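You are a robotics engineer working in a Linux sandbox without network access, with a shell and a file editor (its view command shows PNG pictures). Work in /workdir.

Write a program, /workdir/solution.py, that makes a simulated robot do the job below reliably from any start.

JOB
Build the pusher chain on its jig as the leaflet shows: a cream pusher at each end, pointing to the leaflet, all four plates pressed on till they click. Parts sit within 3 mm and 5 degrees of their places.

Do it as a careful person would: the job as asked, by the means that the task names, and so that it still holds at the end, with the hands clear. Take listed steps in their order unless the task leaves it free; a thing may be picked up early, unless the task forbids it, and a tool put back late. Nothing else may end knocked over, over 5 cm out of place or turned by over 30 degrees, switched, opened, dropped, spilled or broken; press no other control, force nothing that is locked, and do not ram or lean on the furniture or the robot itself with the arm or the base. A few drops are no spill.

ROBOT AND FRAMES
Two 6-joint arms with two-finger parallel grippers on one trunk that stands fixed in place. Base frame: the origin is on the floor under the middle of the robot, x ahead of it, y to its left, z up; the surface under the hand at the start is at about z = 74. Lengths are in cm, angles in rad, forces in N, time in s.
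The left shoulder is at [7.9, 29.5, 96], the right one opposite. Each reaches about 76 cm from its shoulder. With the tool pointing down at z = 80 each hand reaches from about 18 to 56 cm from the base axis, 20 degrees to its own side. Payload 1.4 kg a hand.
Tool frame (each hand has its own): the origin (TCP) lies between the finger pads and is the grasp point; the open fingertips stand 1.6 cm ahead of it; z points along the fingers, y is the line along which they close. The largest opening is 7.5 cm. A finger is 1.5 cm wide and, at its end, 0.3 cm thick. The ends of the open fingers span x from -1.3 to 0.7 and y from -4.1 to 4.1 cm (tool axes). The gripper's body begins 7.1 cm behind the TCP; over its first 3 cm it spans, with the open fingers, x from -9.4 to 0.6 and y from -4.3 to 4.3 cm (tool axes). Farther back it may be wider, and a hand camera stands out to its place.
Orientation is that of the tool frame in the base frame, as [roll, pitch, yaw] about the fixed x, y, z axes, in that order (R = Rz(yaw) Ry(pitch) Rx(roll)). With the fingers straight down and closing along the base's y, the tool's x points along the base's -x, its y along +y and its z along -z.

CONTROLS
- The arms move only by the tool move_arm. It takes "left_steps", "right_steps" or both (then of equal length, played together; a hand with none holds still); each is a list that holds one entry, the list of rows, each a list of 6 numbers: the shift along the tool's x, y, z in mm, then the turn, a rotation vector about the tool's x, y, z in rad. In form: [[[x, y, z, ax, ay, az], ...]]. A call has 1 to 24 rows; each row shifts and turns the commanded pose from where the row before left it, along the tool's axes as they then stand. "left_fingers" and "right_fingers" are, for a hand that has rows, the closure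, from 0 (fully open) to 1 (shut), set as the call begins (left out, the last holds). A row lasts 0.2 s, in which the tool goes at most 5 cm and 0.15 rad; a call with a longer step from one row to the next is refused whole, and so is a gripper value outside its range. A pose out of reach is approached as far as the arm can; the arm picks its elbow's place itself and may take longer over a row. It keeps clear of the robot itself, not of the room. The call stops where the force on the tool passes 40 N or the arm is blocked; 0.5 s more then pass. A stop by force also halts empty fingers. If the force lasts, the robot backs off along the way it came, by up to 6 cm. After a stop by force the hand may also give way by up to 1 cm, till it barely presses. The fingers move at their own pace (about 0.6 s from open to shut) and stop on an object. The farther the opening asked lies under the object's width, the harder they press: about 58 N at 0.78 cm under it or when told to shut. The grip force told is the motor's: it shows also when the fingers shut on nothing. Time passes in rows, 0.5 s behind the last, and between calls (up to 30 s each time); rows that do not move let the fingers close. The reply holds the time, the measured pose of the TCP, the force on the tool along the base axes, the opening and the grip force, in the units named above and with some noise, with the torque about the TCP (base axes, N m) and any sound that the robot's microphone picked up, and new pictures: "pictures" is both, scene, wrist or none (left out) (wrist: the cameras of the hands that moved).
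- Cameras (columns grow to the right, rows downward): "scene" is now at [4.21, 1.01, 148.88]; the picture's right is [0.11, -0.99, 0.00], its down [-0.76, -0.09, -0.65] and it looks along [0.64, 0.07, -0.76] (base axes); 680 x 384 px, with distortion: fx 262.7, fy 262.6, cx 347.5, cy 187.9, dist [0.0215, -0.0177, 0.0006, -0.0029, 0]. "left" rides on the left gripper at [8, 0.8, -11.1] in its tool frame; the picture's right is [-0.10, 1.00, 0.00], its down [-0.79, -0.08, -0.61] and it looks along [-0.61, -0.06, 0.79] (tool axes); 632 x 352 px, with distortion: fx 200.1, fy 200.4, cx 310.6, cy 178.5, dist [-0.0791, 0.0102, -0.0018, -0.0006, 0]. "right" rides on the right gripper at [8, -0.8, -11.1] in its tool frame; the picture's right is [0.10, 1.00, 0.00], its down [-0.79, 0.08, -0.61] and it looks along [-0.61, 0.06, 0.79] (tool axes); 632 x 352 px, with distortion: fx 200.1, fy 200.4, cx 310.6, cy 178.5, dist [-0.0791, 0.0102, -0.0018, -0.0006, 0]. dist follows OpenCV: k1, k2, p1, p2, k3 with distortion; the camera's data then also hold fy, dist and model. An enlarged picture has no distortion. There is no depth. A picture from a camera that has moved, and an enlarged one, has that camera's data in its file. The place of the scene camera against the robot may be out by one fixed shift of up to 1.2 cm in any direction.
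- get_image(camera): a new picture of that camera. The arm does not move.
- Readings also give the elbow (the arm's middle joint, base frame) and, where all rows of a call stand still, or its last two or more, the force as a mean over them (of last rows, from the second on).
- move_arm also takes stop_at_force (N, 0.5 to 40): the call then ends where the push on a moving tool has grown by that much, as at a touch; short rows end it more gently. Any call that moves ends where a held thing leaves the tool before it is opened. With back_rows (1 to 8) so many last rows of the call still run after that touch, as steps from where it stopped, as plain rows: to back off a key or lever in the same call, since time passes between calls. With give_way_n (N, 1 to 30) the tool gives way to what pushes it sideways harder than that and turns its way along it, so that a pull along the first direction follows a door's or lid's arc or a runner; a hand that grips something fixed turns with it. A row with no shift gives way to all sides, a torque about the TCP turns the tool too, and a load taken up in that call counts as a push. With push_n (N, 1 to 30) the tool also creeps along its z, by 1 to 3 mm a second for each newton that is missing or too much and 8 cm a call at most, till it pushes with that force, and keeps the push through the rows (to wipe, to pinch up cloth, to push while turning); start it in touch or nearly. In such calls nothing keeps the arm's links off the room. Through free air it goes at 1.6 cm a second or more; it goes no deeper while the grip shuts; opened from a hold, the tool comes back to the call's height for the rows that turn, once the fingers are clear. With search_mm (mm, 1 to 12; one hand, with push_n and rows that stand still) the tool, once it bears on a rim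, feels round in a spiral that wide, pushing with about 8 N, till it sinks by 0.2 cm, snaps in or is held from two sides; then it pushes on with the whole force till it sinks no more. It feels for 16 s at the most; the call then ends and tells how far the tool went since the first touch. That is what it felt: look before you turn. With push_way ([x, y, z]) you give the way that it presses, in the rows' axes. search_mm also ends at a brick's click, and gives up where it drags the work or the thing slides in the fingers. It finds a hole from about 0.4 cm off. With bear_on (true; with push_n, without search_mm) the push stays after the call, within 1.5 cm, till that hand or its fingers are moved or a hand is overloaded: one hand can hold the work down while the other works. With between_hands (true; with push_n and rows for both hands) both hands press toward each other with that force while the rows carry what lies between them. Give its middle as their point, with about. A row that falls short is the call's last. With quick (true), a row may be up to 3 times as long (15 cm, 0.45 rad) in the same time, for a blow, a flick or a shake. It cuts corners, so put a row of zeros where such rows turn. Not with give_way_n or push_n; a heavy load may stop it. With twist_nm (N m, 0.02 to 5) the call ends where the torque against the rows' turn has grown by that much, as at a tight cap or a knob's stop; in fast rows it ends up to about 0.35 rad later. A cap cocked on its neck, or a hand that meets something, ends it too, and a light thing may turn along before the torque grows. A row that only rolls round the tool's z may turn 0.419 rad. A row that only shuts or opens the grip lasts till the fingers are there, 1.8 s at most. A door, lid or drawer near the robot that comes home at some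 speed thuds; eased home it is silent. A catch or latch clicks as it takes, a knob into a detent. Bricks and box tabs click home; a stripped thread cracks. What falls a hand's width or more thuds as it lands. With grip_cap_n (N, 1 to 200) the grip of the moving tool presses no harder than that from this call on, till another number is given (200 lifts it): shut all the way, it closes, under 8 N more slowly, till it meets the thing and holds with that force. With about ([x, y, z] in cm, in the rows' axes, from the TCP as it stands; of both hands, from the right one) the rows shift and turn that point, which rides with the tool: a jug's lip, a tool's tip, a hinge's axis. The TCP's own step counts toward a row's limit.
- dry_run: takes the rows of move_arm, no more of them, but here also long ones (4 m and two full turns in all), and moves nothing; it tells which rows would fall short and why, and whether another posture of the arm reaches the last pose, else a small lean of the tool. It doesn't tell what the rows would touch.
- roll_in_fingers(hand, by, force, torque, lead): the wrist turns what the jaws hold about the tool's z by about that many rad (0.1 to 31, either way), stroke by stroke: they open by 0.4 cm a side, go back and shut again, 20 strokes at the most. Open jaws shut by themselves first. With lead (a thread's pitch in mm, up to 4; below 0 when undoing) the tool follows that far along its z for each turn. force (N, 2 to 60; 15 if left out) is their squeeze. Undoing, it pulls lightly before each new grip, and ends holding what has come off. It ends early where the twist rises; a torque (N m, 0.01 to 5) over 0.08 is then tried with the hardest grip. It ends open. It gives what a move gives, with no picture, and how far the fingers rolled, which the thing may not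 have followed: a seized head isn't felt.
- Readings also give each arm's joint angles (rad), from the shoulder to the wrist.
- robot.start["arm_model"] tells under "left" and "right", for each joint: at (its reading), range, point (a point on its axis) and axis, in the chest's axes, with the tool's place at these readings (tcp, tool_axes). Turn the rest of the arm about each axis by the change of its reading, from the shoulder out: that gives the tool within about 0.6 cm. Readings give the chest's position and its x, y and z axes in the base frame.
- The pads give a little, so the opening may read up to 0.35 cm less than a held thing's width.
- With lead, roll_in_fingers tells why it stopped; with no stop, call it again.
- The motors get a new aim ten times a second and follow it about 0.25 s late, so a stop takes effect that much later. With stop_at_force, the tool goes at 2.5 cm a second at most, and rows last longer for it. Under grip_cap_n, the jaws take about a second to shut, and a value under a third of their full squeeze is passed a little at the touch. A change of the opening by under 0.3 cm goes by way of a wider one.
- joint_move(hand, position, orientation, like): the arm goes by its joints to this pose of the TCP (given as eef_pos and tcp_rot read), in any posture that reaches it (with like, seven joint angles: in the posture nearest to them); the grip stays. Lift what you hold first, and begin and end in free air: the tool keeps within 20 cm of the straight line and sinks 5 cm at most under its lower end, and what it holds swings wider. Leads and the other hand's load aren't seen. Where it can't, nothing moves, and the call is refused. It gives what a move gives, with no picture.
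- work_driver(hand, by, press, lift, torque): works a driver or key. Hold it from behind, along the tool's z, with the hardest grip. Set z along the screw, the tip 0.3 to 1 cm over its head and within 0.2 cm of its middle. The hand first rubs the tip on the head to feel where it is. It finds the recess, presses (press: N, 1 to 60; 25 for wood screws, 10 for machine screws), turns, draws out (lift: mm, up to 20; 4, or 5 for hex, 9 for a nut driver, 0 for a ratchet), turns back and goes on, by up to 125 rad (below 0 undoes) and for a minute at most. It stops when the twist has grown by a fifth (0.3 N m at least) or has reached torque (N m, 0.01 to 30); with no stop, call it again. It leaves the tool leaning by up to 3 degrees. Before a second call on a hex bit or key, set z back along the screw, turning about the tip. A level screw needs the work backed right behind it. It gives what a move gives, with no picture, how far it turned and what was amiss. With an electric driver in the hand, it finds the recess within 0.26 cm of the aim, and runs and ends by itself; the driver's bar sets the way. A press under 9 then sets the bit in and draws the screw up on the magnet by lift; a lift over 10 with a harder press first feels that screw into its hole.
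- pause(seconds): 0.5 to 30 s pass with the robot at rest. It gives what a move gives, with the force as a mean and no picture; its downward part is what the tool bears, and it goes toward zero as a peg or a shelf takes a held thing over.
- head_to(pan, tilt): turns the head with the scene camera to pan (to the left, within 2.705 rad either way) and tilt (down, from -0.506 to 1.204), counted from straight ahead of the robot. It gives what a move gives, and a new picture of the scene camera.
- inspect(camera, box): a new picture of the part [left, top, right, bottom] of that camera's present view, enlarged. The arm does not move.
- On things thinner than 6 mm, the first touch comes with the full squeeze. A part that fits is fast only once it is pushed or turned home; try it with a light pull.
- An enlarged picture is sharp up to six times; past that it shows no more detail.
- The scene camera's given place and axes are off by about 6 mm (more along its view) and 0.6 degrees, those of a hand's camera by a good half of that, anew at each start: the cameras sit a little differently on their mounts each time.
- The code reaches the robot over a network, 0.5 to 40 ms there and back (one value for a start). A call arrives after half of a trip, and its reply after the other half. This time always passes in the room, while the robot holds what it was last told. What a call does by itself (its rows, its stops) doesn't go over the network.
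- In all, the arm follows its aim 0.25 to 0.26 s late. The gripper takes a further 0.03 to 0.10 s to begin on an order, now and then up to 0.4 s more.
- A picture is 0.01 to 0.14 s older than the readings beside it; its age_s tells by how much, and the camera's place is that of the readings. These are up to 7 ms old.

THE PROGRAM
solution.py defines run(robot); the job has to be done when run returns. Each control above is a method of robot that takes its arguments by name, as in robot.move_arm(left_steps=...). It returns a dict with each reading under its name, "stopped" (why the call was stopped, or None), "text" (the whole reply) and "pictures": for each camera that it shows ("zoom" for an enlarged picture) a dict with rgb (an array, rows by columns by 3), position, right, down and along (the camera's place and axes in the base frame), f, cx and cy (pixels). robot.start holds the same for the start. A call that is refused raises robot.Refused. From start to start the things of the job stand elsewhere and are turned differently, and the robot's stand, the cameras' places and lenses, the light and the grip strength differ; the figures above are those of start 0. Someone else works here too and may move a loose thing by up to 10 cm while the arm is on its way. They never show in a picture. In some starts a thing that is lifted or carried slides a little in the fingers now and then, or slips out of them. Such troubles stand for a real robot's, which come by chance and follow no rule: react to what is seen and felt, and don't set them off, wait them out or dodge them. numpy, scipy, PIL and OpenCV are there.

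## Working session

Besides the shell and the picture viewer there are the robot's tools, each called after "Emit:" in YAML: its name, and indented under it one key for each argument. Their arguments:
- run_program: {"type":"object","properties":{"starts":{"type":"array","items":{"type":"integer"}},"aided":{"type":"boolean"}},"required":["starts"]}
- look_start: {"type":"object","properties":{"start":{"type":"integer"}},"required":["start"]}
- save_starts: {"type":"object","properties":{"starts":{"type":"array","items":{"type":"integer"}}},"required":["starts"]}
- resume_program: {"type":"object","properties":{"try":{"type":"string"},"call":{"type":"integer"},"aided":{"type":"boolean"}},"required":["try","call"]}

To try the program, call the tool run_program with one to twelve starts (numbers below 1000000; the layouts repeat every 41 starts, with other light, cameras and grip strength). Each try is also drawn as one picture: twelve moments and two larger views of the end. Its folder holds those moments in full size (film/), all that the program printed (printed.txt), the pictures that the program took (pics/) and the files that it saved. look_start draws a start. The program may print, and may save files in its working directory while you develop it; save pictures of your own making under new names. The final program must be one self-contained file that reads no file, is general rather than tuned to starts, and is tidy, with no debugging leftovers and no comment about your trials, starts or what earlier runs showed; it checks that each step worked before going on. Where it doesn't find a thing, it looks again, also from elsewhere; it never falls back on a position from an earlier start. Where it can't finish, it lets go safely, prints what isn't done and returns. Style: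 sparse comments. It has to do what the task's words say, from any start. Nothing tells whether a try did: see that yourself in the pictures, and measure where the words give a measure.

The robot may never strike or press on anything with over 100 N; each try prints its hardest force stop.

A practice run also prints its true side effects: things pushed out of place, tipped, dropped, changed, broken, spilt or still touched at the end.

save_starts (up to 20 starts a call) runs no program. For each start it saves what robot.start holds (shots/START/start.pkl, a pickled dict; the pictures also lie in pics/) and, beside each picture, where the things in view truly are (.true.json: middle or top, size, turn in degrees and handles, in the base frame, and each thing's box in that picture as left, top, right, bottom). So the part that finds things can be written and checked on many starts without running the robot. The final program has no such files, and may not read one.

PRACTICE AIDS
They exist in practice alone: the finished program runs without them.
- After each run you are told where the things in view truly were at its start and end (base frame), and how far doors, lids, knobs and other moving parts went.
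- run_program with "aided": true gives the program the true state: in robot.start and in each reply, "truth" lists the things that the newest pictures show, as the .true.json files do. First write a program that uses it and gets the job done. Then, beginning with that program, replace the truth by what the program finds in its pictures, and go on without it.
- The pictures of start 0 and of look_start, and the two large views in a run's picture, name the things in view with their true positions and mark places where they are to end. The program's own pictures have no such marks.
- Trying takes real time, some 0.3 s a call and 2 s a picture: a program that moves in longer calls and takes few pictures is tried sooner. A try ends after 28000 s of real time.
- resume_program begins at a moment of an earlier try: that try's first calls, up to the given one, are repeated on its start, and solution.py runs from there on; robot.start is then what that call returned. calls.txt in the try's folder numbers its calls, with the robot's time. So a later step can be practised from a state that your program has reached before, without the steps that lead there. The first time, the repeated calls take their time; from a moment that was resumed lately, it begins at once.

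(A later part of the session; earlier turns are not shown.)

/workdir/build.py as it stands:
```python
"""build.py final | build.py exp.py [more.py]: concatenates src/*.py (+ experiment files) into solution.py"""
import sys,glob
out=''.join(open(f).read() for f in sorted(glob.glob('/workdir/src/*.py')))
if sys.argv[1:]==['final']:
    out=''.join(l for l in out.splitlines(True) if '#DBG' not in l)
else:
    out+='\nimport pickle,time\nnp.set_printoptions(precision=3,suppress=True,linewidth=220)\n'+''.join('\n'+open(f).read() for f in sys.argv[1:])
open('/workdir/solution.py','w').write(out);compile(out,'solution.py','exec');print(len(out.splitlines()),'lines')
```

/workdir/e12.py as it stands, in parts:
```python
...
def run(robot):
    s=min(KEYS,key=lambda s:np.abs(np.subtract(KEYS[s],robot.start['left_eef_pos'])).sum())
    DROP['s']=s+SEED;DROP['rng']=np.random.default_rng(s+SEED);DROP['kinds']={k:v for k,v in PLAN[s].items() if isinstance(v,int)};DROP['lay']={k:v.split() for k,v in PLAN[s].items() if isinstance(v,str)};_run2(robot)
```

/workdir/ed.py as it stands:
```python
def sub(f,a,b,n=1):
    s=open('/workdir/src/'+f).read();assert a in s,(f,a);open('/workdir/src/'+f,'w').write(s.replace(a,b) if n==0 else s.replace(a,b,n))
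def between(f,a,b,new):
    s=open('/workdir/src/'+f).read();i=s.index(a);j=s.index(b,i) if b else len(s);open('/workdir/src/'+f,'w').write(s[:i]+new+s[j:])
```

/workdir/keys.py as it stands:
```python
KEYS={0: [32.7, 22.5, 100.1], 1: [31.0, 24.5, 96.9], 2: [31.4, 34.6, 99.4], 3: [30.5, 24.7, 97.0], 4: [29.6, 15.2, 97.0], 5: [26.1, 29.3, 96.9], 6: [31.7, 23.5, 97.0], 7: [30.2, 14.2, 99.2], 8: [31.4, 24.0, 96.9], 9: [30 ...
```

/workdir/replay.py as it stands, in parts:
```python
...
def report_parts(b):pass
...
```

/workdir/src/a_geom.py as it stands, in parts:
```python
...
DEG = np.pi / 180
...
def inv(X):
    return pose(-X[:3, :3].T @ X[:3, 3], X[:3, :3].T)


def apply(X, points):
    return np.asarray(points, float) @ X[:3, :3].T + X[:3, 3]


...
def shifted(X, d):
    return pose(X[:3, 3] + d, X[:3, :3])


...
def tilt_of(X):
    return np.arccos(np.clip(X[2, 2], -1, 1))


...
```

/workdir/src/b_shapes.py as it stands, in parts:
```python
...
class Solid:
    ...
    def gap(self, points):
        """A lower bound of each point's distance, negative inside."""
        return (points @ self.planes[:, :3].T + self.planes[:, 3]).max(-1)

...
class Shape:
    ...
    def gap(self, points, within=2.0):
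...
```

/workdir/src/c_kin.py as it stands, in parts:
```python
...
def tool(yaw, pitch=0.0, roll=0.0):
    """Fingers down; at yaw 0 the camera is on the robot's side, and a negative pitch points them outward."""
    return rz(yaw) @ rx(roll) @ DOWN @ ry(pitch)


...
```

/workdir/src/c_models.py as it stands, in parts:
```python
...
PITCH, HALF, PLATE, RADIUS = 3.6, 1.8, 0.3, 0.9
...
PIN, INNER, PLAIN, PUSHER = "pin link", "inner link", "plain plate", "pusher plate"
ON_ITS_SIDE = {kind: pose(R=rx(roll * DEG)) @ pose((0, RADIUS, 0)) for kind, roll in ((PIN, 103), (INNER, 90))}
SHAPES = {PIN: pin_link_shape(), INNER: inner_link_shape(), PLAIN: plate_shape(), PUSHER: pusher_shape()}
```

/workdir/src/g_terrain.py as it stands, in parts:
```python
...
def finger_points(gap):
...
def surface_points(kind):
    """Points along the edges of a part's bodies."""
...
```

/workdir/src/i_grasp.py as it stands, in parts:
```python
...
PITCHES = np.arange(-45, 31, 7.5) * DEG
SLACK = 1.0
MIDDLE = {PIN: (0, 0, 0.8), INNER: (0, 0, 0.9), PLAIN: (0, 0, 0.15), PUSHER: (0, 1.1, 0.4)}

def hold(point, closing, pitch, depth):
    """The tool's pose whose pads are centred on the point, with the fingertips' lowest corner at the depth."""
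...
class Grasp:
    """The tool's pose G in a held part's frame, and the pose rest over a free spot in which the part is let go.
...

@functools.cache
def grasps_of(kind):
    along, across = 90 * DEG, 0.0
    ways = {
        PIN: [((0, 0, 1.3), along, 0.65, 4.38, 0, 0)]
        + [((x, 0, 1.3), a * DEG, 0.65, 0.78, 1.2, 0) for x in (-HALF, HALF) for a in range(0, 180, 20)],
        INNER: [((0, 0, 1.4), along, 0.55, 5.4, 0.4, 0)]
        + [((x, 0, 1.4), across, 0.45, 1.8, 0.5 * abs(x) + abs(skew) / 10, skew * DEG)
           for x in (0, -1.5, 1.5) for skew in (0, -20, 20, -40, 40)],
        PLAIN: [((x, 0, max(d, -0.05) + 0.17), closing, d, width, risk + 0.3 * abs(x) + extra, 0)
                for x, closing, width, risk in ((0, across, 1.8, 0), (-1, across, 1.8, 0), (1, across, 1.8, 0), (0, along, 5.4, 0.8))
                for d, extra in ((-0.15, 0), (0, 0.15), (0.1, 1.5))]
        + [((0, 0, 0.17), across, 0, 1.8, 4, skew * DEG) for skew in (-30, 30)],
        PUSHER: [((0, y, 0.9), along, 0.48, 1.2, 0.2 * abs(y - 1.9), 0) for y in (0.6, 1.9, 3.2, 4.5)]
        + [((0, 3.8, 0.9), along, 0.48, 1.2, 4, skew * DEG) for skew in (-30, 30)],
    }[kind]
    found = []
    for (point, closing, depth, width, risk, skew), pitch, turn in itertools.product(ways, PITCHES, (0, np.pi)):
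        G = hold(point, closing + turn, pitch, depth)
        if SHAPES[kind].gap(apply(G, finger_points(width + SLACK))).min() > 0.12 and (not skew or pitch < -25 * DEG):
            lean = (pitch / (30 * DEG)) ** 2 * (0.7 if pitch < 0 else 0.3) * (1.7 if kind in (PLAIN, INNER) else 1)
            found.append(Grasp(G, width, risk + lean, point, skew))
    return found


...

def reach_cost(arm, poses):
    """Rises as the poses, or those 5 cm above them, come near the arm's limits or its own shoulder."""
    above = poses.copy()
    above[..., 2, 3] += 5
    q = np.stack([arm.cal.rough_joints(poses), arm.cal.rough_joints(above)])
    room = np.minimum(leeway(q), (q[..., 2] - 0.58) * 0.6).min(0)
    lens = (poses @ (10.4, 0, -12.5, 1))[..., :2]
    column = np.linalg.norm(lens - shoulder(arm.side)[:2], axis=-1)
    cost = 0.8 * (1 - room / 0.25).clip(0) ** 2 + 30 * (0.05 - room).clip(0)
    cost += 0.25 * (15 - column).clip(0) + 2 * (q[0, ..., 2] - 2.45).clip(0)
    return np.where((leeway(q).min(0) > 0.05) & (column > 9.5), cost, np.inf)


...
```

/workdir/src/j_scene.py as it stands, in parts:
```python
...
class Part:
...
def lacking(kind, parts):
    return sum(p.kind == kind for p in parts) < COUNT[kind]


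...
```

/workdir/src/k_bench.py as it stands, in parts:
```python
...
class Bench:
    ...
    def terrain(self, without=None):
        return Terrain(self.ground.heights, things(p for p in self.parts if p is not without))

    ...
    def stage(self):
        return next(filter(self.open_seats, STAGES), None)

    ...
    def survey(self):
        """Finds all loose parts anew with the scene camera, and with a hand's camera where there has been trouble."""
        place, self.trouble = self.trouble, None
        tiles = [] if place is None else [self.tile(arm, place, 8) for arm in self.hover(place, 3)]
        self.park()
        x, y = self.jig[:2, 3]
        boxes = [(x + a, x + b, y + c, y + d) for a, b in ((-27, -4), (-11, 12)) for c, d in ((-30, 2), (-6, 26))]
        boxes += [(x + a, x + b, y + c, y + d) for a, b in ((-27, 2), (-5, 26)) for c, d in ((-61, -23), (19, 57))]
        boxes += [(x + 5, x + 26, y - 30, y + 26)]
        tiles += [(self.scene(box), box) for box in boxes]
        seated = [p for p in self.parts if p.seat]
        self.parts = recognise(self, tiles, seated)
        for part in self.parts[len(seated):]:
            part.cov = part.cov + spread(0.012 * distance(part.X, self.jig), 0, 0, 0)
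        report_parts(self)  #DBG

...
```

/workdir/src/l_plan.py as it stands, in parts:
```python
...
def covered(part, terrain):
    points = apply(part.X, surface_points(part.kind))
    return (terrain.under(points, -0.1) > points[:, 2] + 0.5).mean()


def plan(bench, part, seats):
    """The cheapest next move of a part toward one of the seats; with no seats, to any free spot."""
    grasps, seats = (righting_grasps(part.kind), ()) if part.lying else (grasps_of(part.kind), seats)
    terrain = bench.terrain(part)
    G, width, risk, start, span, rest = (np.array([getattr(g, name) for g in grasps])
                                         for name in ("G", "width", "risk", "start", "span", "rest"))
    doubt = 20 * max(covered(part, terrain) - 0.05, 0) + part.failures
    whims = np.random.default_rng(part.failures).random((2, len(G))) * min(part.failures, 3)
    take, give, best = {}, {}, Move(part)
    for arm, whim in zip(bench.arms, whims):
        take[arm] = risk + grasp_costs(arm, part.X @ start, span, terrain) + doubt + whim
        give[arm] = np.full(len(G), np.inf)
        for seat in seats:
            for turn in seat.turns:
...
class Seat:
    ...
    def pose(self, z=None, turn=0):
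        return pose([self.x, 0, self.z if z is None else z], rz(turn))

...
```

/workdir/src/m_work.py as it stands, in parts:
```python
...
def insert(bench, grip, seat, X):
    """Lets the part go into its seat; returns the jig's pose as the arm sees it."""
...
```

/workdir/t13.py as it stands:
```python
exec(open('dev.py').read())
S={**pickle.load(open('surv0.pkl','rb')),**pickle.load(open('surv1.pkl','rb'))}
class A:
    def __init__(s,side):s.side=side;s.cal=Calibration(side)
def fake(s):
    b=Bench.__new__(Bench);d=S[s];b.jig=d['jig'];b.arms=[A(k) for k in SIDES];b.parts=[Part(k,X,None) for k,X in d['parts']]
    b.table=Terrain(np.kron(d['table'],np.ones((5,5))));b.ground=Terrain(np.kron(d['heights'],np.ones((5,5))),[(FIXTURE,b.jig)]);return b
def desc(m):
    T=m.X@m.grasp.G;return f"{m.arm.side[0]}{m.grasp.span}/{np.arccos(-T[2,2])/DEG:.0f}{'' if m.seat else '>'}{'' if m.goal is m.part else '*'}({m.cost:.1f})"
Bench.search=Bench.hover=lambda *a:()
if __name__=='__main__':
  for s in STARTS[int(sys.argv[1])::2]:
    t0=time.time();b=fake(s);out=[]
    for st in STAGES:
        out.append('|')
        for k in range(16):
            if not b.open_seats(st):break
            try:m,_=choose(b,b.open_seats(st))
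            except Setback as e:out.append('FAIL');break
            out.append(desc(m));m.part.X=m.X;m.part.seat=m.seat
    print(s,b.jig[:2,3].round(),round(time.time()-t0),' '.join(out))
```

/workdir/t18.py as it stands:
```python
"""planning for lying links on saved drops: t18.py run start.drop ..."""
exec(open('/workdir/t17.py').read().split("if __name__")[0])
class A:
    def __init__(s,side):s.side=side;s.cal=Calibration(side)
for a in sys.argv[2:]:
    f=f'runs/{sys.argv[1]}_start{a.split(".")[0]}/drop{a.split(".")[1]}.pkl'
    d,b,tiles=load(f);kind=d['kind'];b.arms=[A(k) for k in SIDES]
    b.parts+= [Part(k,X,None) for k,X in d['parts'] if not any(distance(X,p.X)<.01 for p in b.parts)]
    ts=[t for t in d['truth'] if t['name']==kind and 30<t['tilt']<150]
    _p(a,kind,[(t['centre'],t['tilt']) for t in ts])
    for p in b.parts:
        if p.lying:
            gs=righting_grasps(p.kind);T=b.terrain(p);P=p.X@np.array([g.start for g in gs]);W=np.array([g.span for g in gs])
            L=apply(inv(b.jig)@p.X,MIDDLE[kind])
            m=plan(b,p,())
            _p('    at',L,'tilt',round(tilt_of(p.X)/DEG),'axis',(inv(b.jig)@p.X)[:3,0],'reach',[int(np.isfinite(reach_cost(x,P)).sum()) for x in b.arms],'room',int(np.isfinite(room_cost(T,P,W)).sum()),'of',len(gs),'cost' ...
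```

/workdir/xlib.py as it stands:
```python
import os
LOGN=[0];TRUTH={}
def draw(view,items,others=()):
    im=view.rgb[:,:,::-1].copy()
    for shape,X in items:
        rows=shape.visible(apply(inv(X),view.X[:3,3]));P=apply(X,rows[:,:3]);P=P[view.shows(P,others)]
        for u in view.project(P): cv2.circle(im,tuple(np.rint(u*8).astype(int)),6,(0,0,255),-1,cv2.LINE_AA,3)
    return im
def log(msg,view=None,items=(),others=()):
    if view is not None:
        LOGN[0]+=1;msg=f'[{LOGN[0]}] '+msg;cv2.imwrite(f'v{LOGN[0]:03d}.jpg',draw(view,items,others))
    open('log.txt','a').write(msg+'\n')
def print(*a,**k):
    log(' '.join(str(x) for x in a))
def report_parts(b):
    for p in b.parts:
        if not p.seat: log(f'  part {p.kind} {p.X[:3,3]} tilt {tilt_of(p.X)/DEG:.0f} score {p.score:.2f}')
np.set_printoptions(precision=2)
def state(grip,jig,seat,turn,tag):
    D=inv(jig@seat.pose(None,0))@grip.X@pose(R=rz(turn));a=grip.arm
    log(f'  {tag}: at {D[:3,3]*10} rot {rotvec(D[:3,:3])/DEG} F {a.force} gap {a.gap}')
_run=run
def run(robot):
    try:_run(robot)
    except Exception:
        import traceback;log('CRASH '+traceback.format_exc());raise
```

```bash
cd /workdir; cat > /tmp/p2.py <<'E'
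import sys;sys.path.insert(0,'/workdir')
from ed import *
between('i_grasp.py','@functools.cache\ndef righting_grasps','def reach_cost','''@functools.cache
def righting_grasps(kind):
    """Grasps of a link that lies on its side. Let go nearly upright, it falls onto its plate; held across, it stays as it is."""
    lying, found = ON_ITS_SIDE[kind], []
    ways = {
        PIN: [((0, 0, 0.15), ALONG, 0.3, 5.4, 0)] + [((x, 0, 1.5), ALONG, 0.17, 0.78, 2) for x in (-HALF, HALF)],
        INNER: [((0, 0, 0.9), ALONG, 0.3, 5.4, 0), ((0, 0, 0.9), ACROSS, 0.6, 1.8, 1)],
    }[kind]
    for (point, closing, depth, width, risk), pitch, turn in itertools.product(ways, PITCHES, (0, np.pi)):
        G = inv(lying) @ hold(apply(lying, point), closing + turn, pitch, depth)
        for last in (PITCHES[[0, 1, 6, -2, -1]] if closing == ALONG else [pitch]) if clears(kind, G, width) else ():
            rest = pose(R=tool(closing + turn, last) @ G[:3, :3].T)
            lowest = min(apply(rest, surface_points(kind))[:, 2].min(), apply(rest @ G, finger_points(width))[:, 2].min() - 0.2)
            lean = min(tilt_of(rest), np.pi - tilt_of(rest) if kind == INNER else np.pi) / DEG
            cost = risk + np.clip((lean - (35 if kind == PIN else 25)) / 5, 0, 5) + 0.5 * (pitch ** 2 + last ** 2)
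            found.append(Grasp(G, width, cost, rest=shifted(rest, -np.r_[apply(rest, MIDDLE[kind])[:2], lowest])))
    return found


''')
s=open('/workdir/src/i_grasp.py').read()
i=s.index('@functools.cache\ndef grasps_of');j=s.index('@functools.cache\ndef righting_grasps')
body=s[i:j].replace('    along, across = 90 * DEG, 0.0\n','').replace('along','ALONG').replace('across','ACROSS')
body=body.replace('if SHAPES[kind].gap(apply(G, finger_points(width + SLACK))).min() > 0.12 and','if clears(kind, G, width) and')
s=s[:i]+'''def clears(kind, G, width):
    return SHAPES[kind].gap(apply(G, finger_points(width + SLACK))).min() > 0.12


'''+body+s[j:]
s=s.replace('SLACK = 1.0\n','ALONG, ACROSS = 90 * DEG, 0.0\nSLACK = 1.0\n')
open('/workdir/src/i_grasp.py','w').write(s)
sub('l_plan.py','''    terrain = bench.terrain(part)
    G, width''','''    terrain = bench.terrain(part)
    seats = [seat for seat in seats if covered(Part(seat.kind, bench.jig @ seat.pose(seat.release)), terrain) < 0.05]
    G, width''')
sub('k_bench.py','''        report_parts(self)  #DBG''','''        if lacking(self.stage()[0].kind, self.parts):
            self.trouble = place
        report_parts(self)  #DBG''')
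E
python /tmp/p2.py; python t18.py 022 1.2 1.3 2.1 3.3 4.1 5.3 6.1 6.2 7.1; (python t13.py 0 > /tmp/a0.txt & python t13.py 1 > /tmp/a1.txt; wait; cat /tmp/a0.txt /tmp/a1.txt | cut -c1-260)
```

```text
1.2 pin link [([40.6, 29.4, 74.6], 105)]
    at [-21.746  -7.344   0.813] tilt 108 axis [-0.536 -0.843 -0.039] reach [125, 0] room 170 of 170 cost 2.0 (5.4, 36)
1.3 inner link [([50.9, -15.7, 74.9], 90)]
    at [22.531  3.634  0.919] tilt 88 axis [-0.505 -0.863  0.023] reach [1, 43] room 107 of 132 cost 2.0 (5.4, 158)
2.1 pin link [([42.9, 27.5, 74.6], 105)]
    at [-19.895 -10.206   0.904] tilt 107 axis [-0.222 -0.972  0.072] reach [155, 0] room 170 of 170 cost 2.0 (5.4, 28)
3.3 inner link [([45.5, 6.3, 75.1], 88)]
    at [-4.571 -7.002  1.144] tilt 92 axis [-0.215 -0.967  0.136] reach [76, 23] room 17 of 132 cost 7.7 (1.8, 90)
4.1 pin link [([41.0, -13.0, 74.8], 105)]
    at [ 9.3   -6.702  0.938] tilt 105 axis [-0.349  0.931 -0.109] reach [20, 170] room 30 of 170 cost 4.1 (0.78, 36)
5.3 inner link [([45.4, -0.4, 76.1], 90)]
    at [7.191 3.023 2.227] tilt 85 axis [-0.999  0.039 -0.027] reach [43, 42] room 60 of 132 cost 2.1 (5.4, 158)
6.1 pin link [([54.3, 9.5, 75.7], 113)]
    at [-7.143 -2.844  1.981] tilt 112 axis [ 0.516 -0.853 -0.084] reach [45, 0] room 170 of 170 cost 2.1 (5.4, 28)
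6.2 pin link [([58.8, 5.0, 75.9], 110)]
    at [-2.74   1.561  2.123] tilt 110 axis [ 0.324 -0.946  0.024] reach [25, 0] room 50 of 170 cost 4.1 (0.78, 28)
7.1 pin link [([43.2, 0.8, 75.8], 105)]
    at [-4.629  1.389  2.017] tilt 104 axis [ 1.    -0.012 -0.015] reach [45, 40] room 125 of 170 cost 2.1 (5.4, 28)
0 [52.  2.] 10 | l4.38/8(0.3) l4.38/15(0.5) l4.38/30(1.4) l4.38/38(2.7) | r1.8/0(0.0) r1.8/8(0.4) r1.8/8>(2.0) l1.8/8(0.2) r5.4/30(3.2) | r1.8/8(1.2) l1.8/8(1.3) | l1.2/15(0.4) r1.2/23(0.8)
2 [53.  7.] 13 | r1.8/23>(2.4) l0.78/38>(4.1) l4.38/8(0.1) l4.38/15(0.3) l4.38/23(0.8) l4.38/30(1.5) | r1.8/8(0.2) r1.8/15(2.3) r1.8/0>(1.9) l1.8/8(0.3) r1.8/8>(2.2) l1.8/15(0.4) | l1.8/23(1.9) l5.4/0>(3.2) l1.8/8(0.7) | l1.2/15(0.5) r1.2/23(1.1)
5 [42.  7.] 14 | l1.2/0>(1.7) l1.8/0>(1.7) r1.8/8>(2.4) l4.38/0(0.0) l4.38/0(0.0) l4.38/8(1.1) l4.38/30>(2.2) l4.38/8(0.2) | r1.8/0(0.0) r1.8/0(0.0) r1.8/15(1.0) r1.8/23>(2.0) l1.8/0(0.0) | l1.8/0(0.3) r1.8/8(0.6) | l1.2/0(0.0) l1.2/15(0.4)
7 [43. -4.] 12 | r1.2/0>(1.7) l1.8/8>(1.9) l4.38/0(0.0) l4.38/8(0.1) l4.38/15(0.7) l4.38/15>(1.8) r4.38/8(0.1) | r1.8/0(0.0) r1.8/0(0.0) r1.8/0(0.0) r5.4/8(1.3) | r1.8/0(0.3) l1.8/8(0.5) | r1.2/0(0.0) l1.2/0(0.4)
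11 [57. 12.] 13 | l1.2/15>(1.8) l1.2/15>(1.9) l4.38/15(0.4) l4.38/23(0.8) l4.38/23(1.0) l4.38/38(2.2) | r1.8/30(1.8) r1.8/0>(2.4) l1.8/15(0.8) r1.8/0>(2.6) l1.8/23(1.0) r1.8/8>(3.7) l1.8/30(2.0) | l1.8/23(1.0) r5.4/0>(4.5) l1.8/30(1.9) | l1.2/23(0.8) l1.2/0>(4
15 [52. -3.] 9 | l1.2/8>(1.7) r5.4/8>(2.4) r4.38/8(0.1) l4.38/15(0.4) l4.38/23(0.9) l4.38/0>(2.0) r4.38/15(0.4) | r1.8/0(0.0) r1.8/8(0.1) r1.8/8(0.6) r1.8/8>(2.3) l1.8/8(0.5) | r1.8/0(0.3) l1.8/23(1.0) | r1.2/15(0.4) l1.2/23(0.8)
17 [42.  7.] 10 | l1.8/30>(3.7) l4.38/0(0.0) l4.38/0(0.0) l4.38/0(0.0) l0.78/23(2.9) | r1.8/0(0.0) r1.8/0(0.0) r1.8/15(0.7) r1.8/8>(1.8) l1.8/0(0.0) | l1.8/0(0.3) l5.4/15(2.2) | l1.2/0(0.0) r1.2/8(0.1)
1 [47.  6.] 15 | l4.38/0(0.0) l4.38/8(0.1) l4.38/15(0.4) l4.38/0>(1.9) r4.38/8(0.1) | r1.8/0(0.0) r1.8/15(0.6) r5.4/8>(2.2) l1.8/0(0.1) r1.8/nan>(1.8) l1.8/8(0.2) | r1.8/23(1.6) l5.4/23(3.5) | r1.2/15(0.4) l1.2/38>(4.8) l1.2/8(0.1)
4 [49. -3.] 15 | l4.38/8(0.1) l4.38/15(0.6) l4.38/30(1.5) l4.38/0>(1.9) r4.38/15(0.3) | r1.8/0(0.0) r1.8/0(0.0) r1.8/15(0.7) r1.2/8>*(3.4) l1.8/8(0.7) | r1.8/8(0.6) r1.8/23(2.8) | l1.2/15(0.4) r1.2/0>(1.8) r1.2/8(0.1)
6 [57.  1.] 17 | r1.2/38>(3.0) r1.8/45>(5.3) l4.38/23(0.8) l4.38/30(1.4) l4.38/38(2.3) l4.38/15>(3.4) r4.38/23(0.8) | r1.8/8(0.7) r1.8/nan>(2.6) r1.8/23(1.0) r1.8/0>(3.2) l1.8/23(0.9) r1.8/38>(6.2) l1.8/30(2.0) | l1.8/8>(3.5) l1.8/30(1.6) r1.8/0>(3.8) r1.8/30(
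10 [52.  7.] 13 | l4.38/8(0.1) l4.38/15(0.3) l4.38/23(0.8) l4.38/30(1.5) | r1.8/8(0.2) r1.8/0>(2.0) l1.8/8(0.4) r1.8/15(2.3) r1.8/8>(2.2) l1.8/15(0.4) | l1.8/30(2.5) l5.4/8>(3.7) l1.8/8(0.8) | r1.2/23(1.3) l1.2/0>(2.3) l1.2/15(0.3)
13 [58.  1.] 9 | r1.2/45>(4.1) l4.38/23(0.8) l4.38/30(1.4) l4.38/38(2.5) l4.38/0>(3.2) r4.38/23(1.0) | r1.8/23(1.0) r1.8/30(1.7) l5.4/23(2.5) r5.4/38(4.6) | r5.4/30(4.5) l1.8/15>(6.4) l1.8/30(4.1) | l1.2/30(1.4) r1.2/30(1.5)
16 [47.  8.] 10 | l1.2/0>(1.7) l4.38/0(0.0) l4.38/0(0.0) l4.38/8(0.1) l4.38/23(0.8) | r1.8/0(0.0) r1.8/15(0.7) r1.8/30(2.5) r1.8/23>(3.0) l1.8/15(0.6) | l1.8/0(0.0) r1.8/23(2.9) | l1.2/0(0.0) r1.2/30(3.3)
18 [54. -3.] 13 | r1.2/8>(1.7) r1.8/8>(1.8) l1.2/23>(2.1) l1.8/23>(2.5) l4.38/15(0.6) l4.38/30(1.4) l4.38/0>(1.9) r4.38/15(0.4) l4.38/38(2.5) | r1.8/0(0.0) r1.8/8(0.1) r1.8/15>(2.6) r1.8/15(0.5) r2.61/45>(8.5) l1.8/8(0.5) | r1.8/15(0.6) l1.8/23(3.0) | r1.2/15(/workdir/t13.py:9: RuntimeWarning: invalid value encountered in arccos
  T=m.X@m.grasp.G;return f"{m.arm.side[0]}{m.grasp.span}/{np.arccos(-T[2,2])/DEG:.0f}{'' if m.seat else '>'}{'' if m.goal is m.part else '*'}({m.cost:.1f})"
```

```bash
cd /workdir; sed -i "s/^    DROP\['s'\]=s+SEED;/    if np.abs(np.subtract(KEYS[s],robot.start['left_eef_pos'])).sum()>.4 or s not in PLAN: PLAN[s]={}\n    DROP['s']=s+SEED;/" e12.py; tail -5 e12.py | cut -c1-200
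cat > e12a.py <<'E'
SEED=0
PLAN={0:{PIN:'table jig',INNER:'jig'},4:{PIN:'rack jig',INNER:'rack'},6:{PIN:'jig jig',INNER:'jig'},
3:{PIN:'jig',INNER:'jig rack'},5:{PIN:'rack',INNER:'rack jig'},7:{PIN:'jig',INNER:'jig table'}}
E
python build.py xlib.py keys.py e12.py e12a.py
```

```text
_run2=run
def run(robot):
    s=min(KEYS,key=lambda s:np.abs(np.subtract(KEYS[s],robot.start['left_eef_pos'])).sum())
    if np.abs(np.subtract(KEYS[s],robot.start['left_eef_pos'])).sum()>.4 or s not in PLAN: PLAN[s]={}
    DROP['s']=s+SEED;DROP['rng']=np.random.default_rng(s+SEED);DROP['kinds']={k:v for k,v in PLAN[s].items() if isinstance(v,int)};DROP['lay']={k:v.split() for k,v in PLAN[s].items() if isinstance(v,s
2156 lines
```

Emit:
run_program:
  starts: [0,3,4,5,6,7,30,27,71,68,62,64]
  aided: true

```text
start 0: the program ran to its end; ended at 2165 s after 966 calls; force stops 0; side effects: none; picture: runs/023_start0/film.png
truly, at the start (base frame, cm): pin link middle [31.7, 25.1, 75.4], turned 135.0 degrees; inner link middle [47.7, -40.1, 74.9], turned 69.0 degrees; pin link middle [46.0, 16.8, 75.4], turned 84.0 degrees; inner link middle [44.2, -21.2, 74.9], turned -47.0 degrees; pin link middle [38.1, 37.5, 75.4], turned -14.0 degrees; inner link middle [54.1, -23.8, 74.9], turned 153.0 degrees; pin link middle [62.4, 34.4, 75.4], turned -69.0 degrees; inner link middle [32.9, -39.9, 74.9], turned -83.0 degrees; pusher plate middle [39.3, 4.0, 76.3], turned -90.0 degrees; plain plate middle [32.1, 6.8, 74.2], turned 69.0 degrees; plain plate middle [45.8, -10.8, 75.1], turned 177.0 degrees; pusher plate middle [37.5, -8.5, 76.2], turned 21.0 degrees
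truly, at the end (base frame, cm): pin link middle [52.5, 12.5, 76.6], turned 90.0 degrees; inner link middle [47.7, -40.1, 74.9], turned 69.0 degrees; pin link middle [52.5, 5.3, 76.6], turned 90.0 degrees; inner link middle [44.2, -21.2, 74.9], turned -47.0 degrees; pin link middle [55.4, -7.7, 75.9], turned -90.0 degrees; inner link middle [54.1, -23.8, 74.9], turned 153.0 degrees; pin link middle [52.5, -1.8, 76.6], turned -90.0 degrees; inner link middle [32.9, -39.9, 74.9], turned -83.0 degrees; pusher plate middle [39.3, 4.0, 76.3], turned -90.0 degrees; plain plate middle [32.1, 6.8, 74.2], turned 69.0 degrees; plain plate middle [45.8, -10.8, 75.1], turned 177.0 degrees; pusher plate middle [37.5, -8.5, 76.2], turned 21.0 degrees

start 3: the program ran to its end; ended at 2575 s after 1309 calls; force stops 0; side effects: none; picture: runs/023_start3/film.png
truly, at the start (base frame, cm): pin link middle [62.9, 25.6, 75.4], turned 148.0 degrees; inner link middle [45.6, -19.0, 74.9], turned -165.0 degrees; pin link middle [48.4, 21.2, 75.4], turned -86.0 degrees; inner link middle [55.5, -31.5, 74.9], turned 179.0 degrees; pin link middle [41.0, 25.6, 75.4], turned 74.0 degrees; inner link middle [44.7, -32.6, 74.9], turned 131.0 degrees; pin link middle [33.3, 40.5, 75.4], turned -9.0 degrees; inner link middle [38.4, -33.9, 74.9], turned -108.0 degrees; pusher plate middle [41.3, 8.1, 75.5], turned -72.0 degrees; plain plate middle [31.7, 18.7, 74.2], turned -73.0 degrees; plain plate middle [51.9, -10.0, 75.6], turned 85.0 degrees; pusher plate middle [39.5, -7.3, 75.8], turned -91.0 degrees
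truly, at the end (base frame, cm): pin link middle [52.5, -8.9, 76.6], turned 90.0 degrees; inner link middle [52.5, -12.5, 76.4], turned 90.0 degrees; pin link middle [52.5, -1.8, 76.6], turned -90.0 degrees; inner link middle [36.8, -13.0, 76.3], turned 92.0 degrees; pin link middle [52.5, 5.4, 76.6], turned 90.0 degrees; inner link middle [52.5, -5.4, 76.4], turned 90.0 degrees; pin link middle [52.5, 12.5, 76.6], turned -90.0 degrees; inner link middle [44.0, 10.8, 75.9], turned 68.0 degrees; pusher plate middle [41.3, 8.1, 75.5], turned -72.0 degrees; plain plate middle [31.7, 18.7, 74.2], turned -73.0 degrees; plain plate middle [45.9, 0.4, 74.2], turned 90.0 degrees; pusher plate middle [39.5, -7.3, 75.8], turned -91.0 degrees

start 4: the program ran to its end; ended at 2021 s after 1193 calls; force stops 0; side effects: none; picture: runs/023_start4/film.png
truly, at the start (base frame, cm): pin link middle [48.3, 23.0, 75.4], turned -57.0 degrees; inner link middle [42.8, -29.4, 74.9], turned 149.0 degrees; pin link middle [27.7, 30.2, 75.4], turned -40.0 degrees; inner link middle [26.2, -14.0, 74.9], turned 5.0 degrees; pin link middle [41.0, 29.6, 75.4], turned -179.0 degrees; inner link middle [46.8, -44.2, 74.9], turned -147.0 degrees; pin link middle [36.0, 14.3, 75.4], turned -146.0 degrees; inner link middle [49.6, -35.6, 74.9], turned 81.0 degrees; pusher plate middle [34.9, -0.5, 75.6], turned -166.0 degrees; plain plate middle [25.3, 12.2, 74.2], turned -99.0 degrees; plain plate middle [34.4, -17.0, 75.3], turned 141.0 degrees; pusher plate middle [27.5, -12.5, 76.1], turned -172.0 degrees
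truly, at the end (base frame, cm): pin link middle [47.5, 7.6, 76.6], turned -90.0 degrees; inner link middle [47.5, -10.4, 76.4], turned -90.0 degrees; pin link middle [47.5, -14.0, 76.6], turned -90.0 degrees; inner link middle [47.5, 4.0, 76.4], turned 89.0 degrees; pin link middle [47.5, 0.4, 76.6], turned 89.0 degrees; inner link middle [47.5, -17.6, 76.4], turned 91.0 degrees; pin link middle [47.5, -6.8, 76.6], turned 90.0 degrees; inner link middle [47.5, -3.2, 76.4], turned -89.0 degrees; pusher plate middle [50.4, 7.6, 78.0], turned -90.0 degrees; plain plate middle [47.5, 0.4, 77.5], turned -91.0 degrees; plain plate middle [47.5, -6.8, 77.5], turned 90.0 degrees; pusher plate middle [50.3, -14.0, 78.0], turned -90.0 degrees

start 5: the program ran to its end; ended at 2714 s after 1373 calls; force stops 0; side effects: none; picture: runs/023_start5/film.png
truly, at the start (base frame, cm): pin link middle [26.2, 23.9, 75.4], turned 94.0 degrees; inner link middle [34.7, -34.4, 74.9], turned -43.0 degrees; pin link middle [22.1, 21.2, 75.4], turned -87.0 degrees; inner link middle [31.7, -18.7, 74.9], turned 12.0 degrees; pin link middle [32.8, 41.1, 75.4], turned -84.0 degrees; inner link middle [23.9, -39.1, 74.9], turned 108.0 degrees; pin link middle [38.1, 48.8, 75.4], turned 166.0 degrees; inner link middle [29.0, -26.3, 74.9], turned 49.0 degrees; pusher plate middle [42.5, 5.6, 76.1], turned -71.0 degrees; plain plate middle [43.9, 18.6, 75.6], turned -138.0 degrees; plain plate middle [44.3, -10.3, 75.6], turned 98.0 degrees; pusher plate middle [32.2, -2.2, 75.3], turned -75.0 degrees
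truly, at the end (base frame, cm): pin link middle [42.5, 3.2, 76.6], turned 90.0 degrees; inner link middle [42.5, -7.6, 76.4], turned 90.0 degrees; pin link middle [42.5, -4.0, 76.6], turned 90.0 degrees; inner link middle [42.6, 14.0, 76.4], turned 90.0 degrees; pin link middle [42.5, 17.6, 76.6], turned -90.0 degrees; inner link middle [44.7, -1.9, 76.3], turned 100.0 degrees; pin link middle [42.5, 10.4, 76.6], turned 89.0 degrees; inner link middle [42.5, -0.5, 76.4], turned 90.0 degrees; pusher plate middle [37.2, 26.1, 74.7], turned -45.0 degrees; plain plate middle [43.4, 26.7, 74.2], turned -90.0 degrees; plain plate middle [29.1, -17.8, 74.2], turned -109.0 degrees; pusher plate middle [32.2, -2.2, 75.3], turned -76.0 degrees

start 6: the program ran to its end; ended at 1908 s after 1368 calls; force stops 0; side effects: none; picture: runs/023_start6/film.png
truly, at the start (base frame, cm): pin link middle [37.7, 40.8, 75.4], turned 11.0 degrees; inner link middle [37.0, -0.4, 74.9], turned 67.0 degrees; pin link middle [55.6, 36.1, 75.4], turned -145.0 degrees; inner link middle [68.4, -5.6, 74.9], turned -169.0 degrees; pin link middle [41.8, 23.3, 75.4], turned -111.0 degrees; inner link middle [46.2, -38.4, 74.9], turned 162.0 degrees; pin link middle [54.1, 24.6, 75.4], turned 13.0 degrees; inner link middle [67.5, -43.3, 74.9], turned 176.0 degrees; pusher plate middle [56.3, 4.3, 76.1], turned 154.0 degrees; plain plate middle [47.4, 8.3, 74.8], turned -8.0 degrees; plain plate middle [50.8, -18.0, 74.8], turned -174.0 degrees; pusher plate middle [50.4, -12.3, 74.8], turned -176.0 degrees
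truly, at the end (base frame, cm): pin link middle [57.5, 5.4, 76.6], turned -90.0 degrees; inner link middle [57.5, 9.0, 76.4], turned -91.0 degrees; pin link middle [57.5, -1.8, 76.6], turned -90.0 degrees; inner link middle [57.5, -12.5, 76.4], turned -90.0 degrees; pin link middle [57.5, 12.6, 76.6], turned 90.0 degrees; inner link middle [57.5, 1.8, 76.4], turned -89.0 degrees; pin link middle [57.5, -9.0, 76.6], turned -90.0 degrees; inner link middle [57.5, -5.4, 76.4], turned -91.0 degrees; pusher plate middle [60.3, -9.0, 78.0], turned -90.0 degrees; plain plate middle [57.5, 5.4, 77.5], turned 90.0 degrees; plain plate middle [57.5, -1.8, 77.5], turned 90.0 degrees; pusher plate middle [60.4, 12.6, 78.0], turned -90.0 degrees

start 7: the program ran to its end; ended at 2136 s after 1494 calls; force stops 1, the hardest at 40 N; side effects: none; picture: runs/023_start7/film.png
truly, at the start (base frame, cm): pin link middle [30.1, 22.5, 75.4], turned -16.0 degrees; inner link middle [40.3, -27.6, 74.9], turned 132.0 degrees; pin link middle [32.2, 43.6, 75.4], turned 159.0 degrees; inner link middle [28.8, -29.1, 74.9], turned 164.0 degrees; pin link middle [39.3, 29.4, 75.4], turned -163.0 degrees; inner link middle [47.4, -37.6, 74.9], turned 127.0 degrees; pin link middle [24.6, 16.5, 75.4], turned 87.0 degrees; inner link middle [35.2, -20.5, 74.9], turned -70.0 degrees; pusher plate middle [33.4, 2.1, 75.3], turned 110.0 degrees; plain plate middle [43.1, 3.7, 75.6], turned 117.0 degrees; plain plate middle [26.1, -18.6, 75.8], turned 58.0 degrees; pusher plate middle [41.1, -11.4, 76.1], turned -147.0 degrees; leaflet middle [62.1, -3.0, 87.3], turned -94.0 degrees
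truly, at the end (base frame, cm): pin link middle [42.5, -14.0, 76.6], turned -90.0 degrees; inner link middle [42.5, 3.9, 76.4], turned -90.0 degrees; pin link middle [42.5, -6.8, 76.6], turned 91.0 degrees; inner link middle [42.5, -17.6, 76.4], turned -90.0 degrees; pin link middle [42.5, 7.5, 76.6], turned 90.0 degrees; inner link middle [42.5, -10.4, 76.4], turned 90.0 degrees; pin link middle [42.5, 0.4, 76.6], turned -91.0 degrees; inner link middle [42.5, -3.2, 76.4], turned -90.0 degrees; pusher plate middle [45.3, 7.5, 78.0], turned -90.0 degrees; plain plate middle [42.5, -6.8, 77.5], turned 91.0 degrees; plain plate middle [42.5, 0.4, 77.5], turned 89.0 degrees; pusher plate middle [45.3, -14.0, 78.0], turned -90.0 degrees

start 30: the program ran to its end; ended at 1021 s after 784 calls; force stops 0; side effects: none; picture: runs/023_start30/film.png
truly, at the start (base frame, cm): pin link middle [37.5, 24.8, 75.4], turned -63.0 degrees; inner link middle [40.5, -21.0, 74.9], turned 171.0 degrees; pin link middle [44.4, 43.9, 75.4], turned 142.0 degrees; inner link middle [26.8, -40.7, 74.9], turned 8.0 degrees; pin link middle [28.7, 24.3, 75.4], turned 29.0 degrees; inner link middle [45.7, -36.0, 74.9], turned 98.0 degrees; pin link middle [36.9, 33.9, 75.4], turned 70.0 degrees; inner link middle [32.2, -30.7, 74.9], turned 141.0 degrees; pusher plate middle [25.6, 6.9, 76.1], turned -114.0 degrees; plain plate middle [42.9, 11.3, 75.6], turned -5.0 degrees; plain plate middle [21.8, -16.9, 74.2], turned 87.0 degrees; pusher plate middle [28.2, -8.0, 76.1], turned -5.0 degrees; leaflet middle [67.2, -11.9, 87.3], turned -83.0 degrees
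truly, at the end (base frame, cm): pin link middle [42.5, 12.5, 76.6], turned -90.0 degrees; inner link middle [42.5, -12.5, 76.4], turned -90.0 degrees; pin link middle [42.5, -8.9, 76.6], turned 90.0 degrees; inner link middle [42.5, 8.9, 76.4], turned 90.0 degrees; pin link middle [42.5, 5.4, 76.6], turned 90.0 degrees; inner link middle [42.5, 1.8, 76.4], turned -90.0 degrees; pin link middle [42.5, -1.8, 76.6], turned 90.0 degrees; inner link middle [42.5, -5.3, 76.4], turned -90.0 degrees; pusher plate middle [45.3, 12.5, 78.0], turned -90.0 degrees; plain plate middle [42.5, 5.4, 77.5], turned -90.0 degrees; plain plate middle [42.5, -1.8, 77.5], turned 90.0 degrees; pusher plate middle [45.3, -9.0, 78.0], turned -90.0 degrees

start 27: the program ran to its end; ended at 1256 s after 924 calls; force stops 0; side effects: none; picture: runs/023_start27/film.png
truly, at the start (base frame, cm): pin link middle [47.2, 17.4, 75.4], turned -68.0 degrees; inner link middle [41.0, -37.5, 74.9], turned 58.0 degrees; pin link middle [34.3, 20.4, 75.4], turned -8.0 degrees; inner link middle [37.0, -49.3, 74.9], turned 81.0 degrees; pin link middle [39.3, 33.5, 75.4], turned 92.0 degrees; inner link middle [33.4, -29.0, 74.9], turned -30.0 degrees; pin link middle [38.7, 26.8, 75.4], turned -167.0 degrees; inner link middle [57.3, -42.1, 74.9], turned -47.0 degrees; pusher plate middle [40.6, -6.5, 76.1], turned 61.0 degrees; plain plate middle [36.8, 10.6, 74.2], turned 101.0 degrees; plain plate middle [43.0, -21.5, 75.5], turned -122.0 degrees; pusher plate middle [24.9, -13.0, 75.5], turned -114.0 degrees; leaflet middle [68.2, -9.2, 87.3], turned -101.0 degrees
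truly, at the end (base frame, cm): pin link middle [42.5, 7.6, 76.6], turned -90.0 degrees; inner link middle [42.5, -10.4, 76.4], turned -90.0 degrees; pin link middle [42.5, 0.4, 76.6], turned 89.0 degrees; inner link middle [42.5, -17.5, 76.4], turned -90.0 degrees; pin link middle [42.5, -14.0, 76.6], turned 90.0 degrees; inner link middle [42.5, -3.2, 76.4], turned 89.0 degrees; pin link middle [42.5, -6.8, 76.6], turned -90.0 degrees; inner link middle [42.6, 4.0, 76.4], turned 90.0 degrees; pusher plate middle [45.4, -14.0, 78.0], turned -90.0 degrees; plain plate middle [42.5, 0.4, 77.5], turned 89.0 degrees; plain plate middle [42.5, -6.8, 77.5], turned 90.0 degrees; pusher plate middle [45.4, 7.6, 78.0], turned -90.0 degrees

start 71: the program ran to its end; ended at 1226 s after 906 calls; force stops 1, the hardest at 43 N; side effects: none; picture: runs/023_start71/film.png
truly, at the start (base frame, cm): pin link middle [37.6, 24.8, 75.4], turned -63.0 degrees; inner link middle [40.5, -21.1, 74.9], turned 171.0 degrees; pin link middle [44.5, 43.9, 75.4], turned 142.0 degrees; inner link middle [26.8, -40.8, 74.9], turned 8.0 degrees; pin link middle [28.7, 24.3, 75.4], turned 29.0 degrees; inner link middle [45.7, -36.1, 74.9], turned 98.0 degrees; pin link middle [37.0, 33.9, 75.4], turned 70.0 degrees; inner link middle [32.2, -30.7, 74.9], turned 141.0 degrees; pusher plate middle [25.6, 6.8, 76.1], turned -114.0 degrees; plain plate middle [43.0, 11.3, 75.6], turned -5.0 degrees; plain plate middle [21.8, -16.9, 74.2], turned 87.0 degrees; pusher plate middle [28.2, -8.0, 76.1], turned -5.0 degrees; leaflet middle [67.2, -11.9, 87.3], turned -83.0 degrees
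truly, at the end (base frame, cm): pin link middle [42.6, 12.6, 76.6], turned -90.0 degrees; inner link middle [42.5, -12.5, 76.4], turned -90.0 degrees; pin link middle [42.5, -1.8, 76.6], turned 90.0 degrees; inner link middle [42.6, 9.0, 76.4], turned 90.0 degrees; pin link middle [42.5, 5.4, 76.6], turned 90.0 degrees; inner link middle [42.6, 1.8, 76.4], turned -90.0 degrees; pin link middle [42.5, -9.0, 76.6], turned 90.0 degrees; inner link middle [42.6, -5.4, 76.4], turned -90.0 degrees; pusher plate middle [45.4, 12.6, 78.0], turned -90.0 degrees; plain plate middle [42.5, 5.4, 77.5], turned -90.0 degrees; plain plate middle [42.5, -1.8, 77.5], turned -90.0 degrees; pusher plate middle [45.4, -9.0, 78.0], turned -90.0 degrees

start 68: the program ran to its end; ended at 2604 s after 1363 calls; force stops 0; side effects: none; picture: runs/023_start68/film.png
truly, at the start (base frame, cm): pin link middle [47.2, 17.4, 75.4], turned -68.0 degrees; inner link middle [41.0, -37.5, 74.9], turned 58.0 degrees; pin link middle [34.3, 20.4, 75.4], turned -8.0 degrees; inner link middle [37.0, -49.3, 74.9], turned 81.0 degrees; pin link middle [39.3, 33.5, 75.4], turned 92.0 degrees; inner link middle [33.4, -29.0, 74.9], turned -30.0 degrees; pin link middle [38.7, 26.8, 75.4], turned -167.0 degrees; inner link middle [57.3, -42.1, 74.9], turned -47.0 degrees; pusher plate middle [40.6, -6.5, 76.1], turned 61.0 degrees; plain plate middle [36.8, 10.6, 74.2], turned 101.0 degrees; plain plate middle [43.0, -21.5, 75.5], turned -122.0 degrees; pusher plate middle [24.9, -13.0, 75.5], turned -114.0 degrees; leaflet middle [68.2, -9.2, 87.3], turned -101.0 degrees
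truly, at the end (base frame, cm): pin link middle [42.5, 0.4, 76.6], turned -89.0 degrees; inner link middle [42.5, -3.2, 76.4], turned -90.0 degrees; pin link middle [42.5, 7.6, 76.6], turned 89.0 degrees; inner link middle [42.5, -17.5, 76.4], turned -90.0 degrees; pin link middle [42.5, -14.0, 76.6], turned 90.0 degrees; inner link middle [42.5, -10.4, 76.4], turned 90.0 degrees; pin link middle [42.5, -6.8, 76.6], turned -91.0 degrees; inner link middle [42.5, 4.0, 76.4], turned 90.0 degrees; pusher plate middle [46.6, -28.6, 74.7], turned -165.0 degrees; plain plate middle [36.8, 10.6, 74.2], turned 101.0 degrees; plain plate middle [42.5, -6.8, 77.5], turned -91.0 degrees; pusher plate middle [24.9, -13.0, 75.5], turned -114.0 degrees

start 62: the program ran to its end; ended at 1057 s after 818 calls; force stops 0; side effects: none; picture: runs/023_start62/film.png
truly, at the start (base frame, cm): pin link middle [51.1, 35.8, 75.4], turned -41.0 degrees; inner link middle [50.9, -37.4, 74.9], turned 175.0 degrees; pin link middle [40.9, 25.0, 75.4], turned -119.0 degrees; inner link middle [40.0, -35.2, 74.9], turned 80.0 degrees; pin link middle [38.1, 35.3, 75.4], turned -145.0 degrees; inner link middle [55.9, -24.7, 74.9], turned 74.0 degrees; pin link middle [27.8, 47.2, 75.4], turned 180.0 degrees; inner link middle [42.0, -24.6, 74.9], turned -1.0 degrees; pusher plate middle [27.9, 10.5, 74.9], turned -134.0 degrees; plain plate middle [33.2, 23.0, 74.5], turned -116.0 degrees; plain plate middle [40.0, -12.2, 74.5], turned -39.0 degrees; pusher plate middle [38.2, 8.8, 75.3], turned 174.0 degrees
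truly, at the end (base frame, cm): pin link middle [47.5, -3.9, 76.6], turned -90.0 degrees; inner link middle [47.5, -0.4, 76.4], turned -89.0 degrees; pin link middle [47.5, 17.5, 76.6], turned -90.0 degrees; inner link middle [47.5, 6.8, 76.4], turned -90.0 degrees; pin link middle [47.5, 3.2, 76.6], turned -90.0 degrees; inner link middle [47.5, 13.9, 76.4], turned -90.0 degrees; inner link middle [47.5, -7.5, 76.4], turned 89.0 degrees; pusher plate middle [50.3, 17.5, 78.0], turned -90.0 degrees; plain plate middle [47.5, 10.3, 77.5], turned 90.0 degrees; plain plate middle [47.5, 3.2, 77.5], turned 90.0 degrees; pusher plate middle [50.4, -4.0, 78.0], turned -90.0 degrees

start 64: the program ran to its end; ended at 1042 s after 808 calls; force stops 0; side effects: none; picture: runs/023_start64/film.png
truly, at the start (base frame, cm): pin link middle [32.1, 28.1, 75.4], turned 69.0 degrees; inner link middle [39.8, -26.9, 74.9], turned 151.0 degrees; pin link middle [45.9, 29.0, 75.4], turned -129.0 degrees; inner link middle [35.2, -16.9, 74.9], turned 67.0 degrees; pin link middle [52.6, 43.3, 75.4], turned 154.0 degrees; inner link middle [26.7, 4.2, 74.9], turned 71.0 degrees; pin link middle [40.9, 20.4, 75.4], turned 68.0 degrees; inner link middle [29.4, -29.0, 74.9], turned 83.0 degrees; pusher plate middle [29.9, 13.1, 75.5], turned 117.0 degrees; plain plate middle [48.8, 10.3, 75.6], turned 149.0 degrees; plain plate middle [28.7, -9.2, 75.3], turned -169.0 degrees; pusher plate middle [45.4, 1.9, 75.9], turned -88.0 degrees
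truly, at the end (base frame, cm): pin link middle [47.5, 17.5, 76.6], turned 90.0 degrees; inner link middle [47.5, -7.5, 76.4], turned -91.0 degrees; pin link middle [47.5, 3.2, 76.6], turned -90.0 degrees; inner link middle [47.5, -0.4, 76.4], turned 90.0 degrees; pin link middle [47.5, -4.0, 76.6], turned 90.0 degrees; inner link middle [47.5, 13.9, 76.4], turned 90.0 degrees; pin link middle [47.5, 10.3, 76.6], turned 91.0 degrees; inner link middle [47.6, 6.7, 76.4], turned 90.0 degrees; pusher plate middle [50.4, -3.9, 78.0], turned -90.0 degrees; plain plate middle [47.5, 3.2, 77.5], turned 90.0 degrees; plain plate middle [47.5, 10.3, 77.5], turned -88.0 degrees; pusher plate middle [50.3, 17.6, 78.0], turned -90.0 degrees
```

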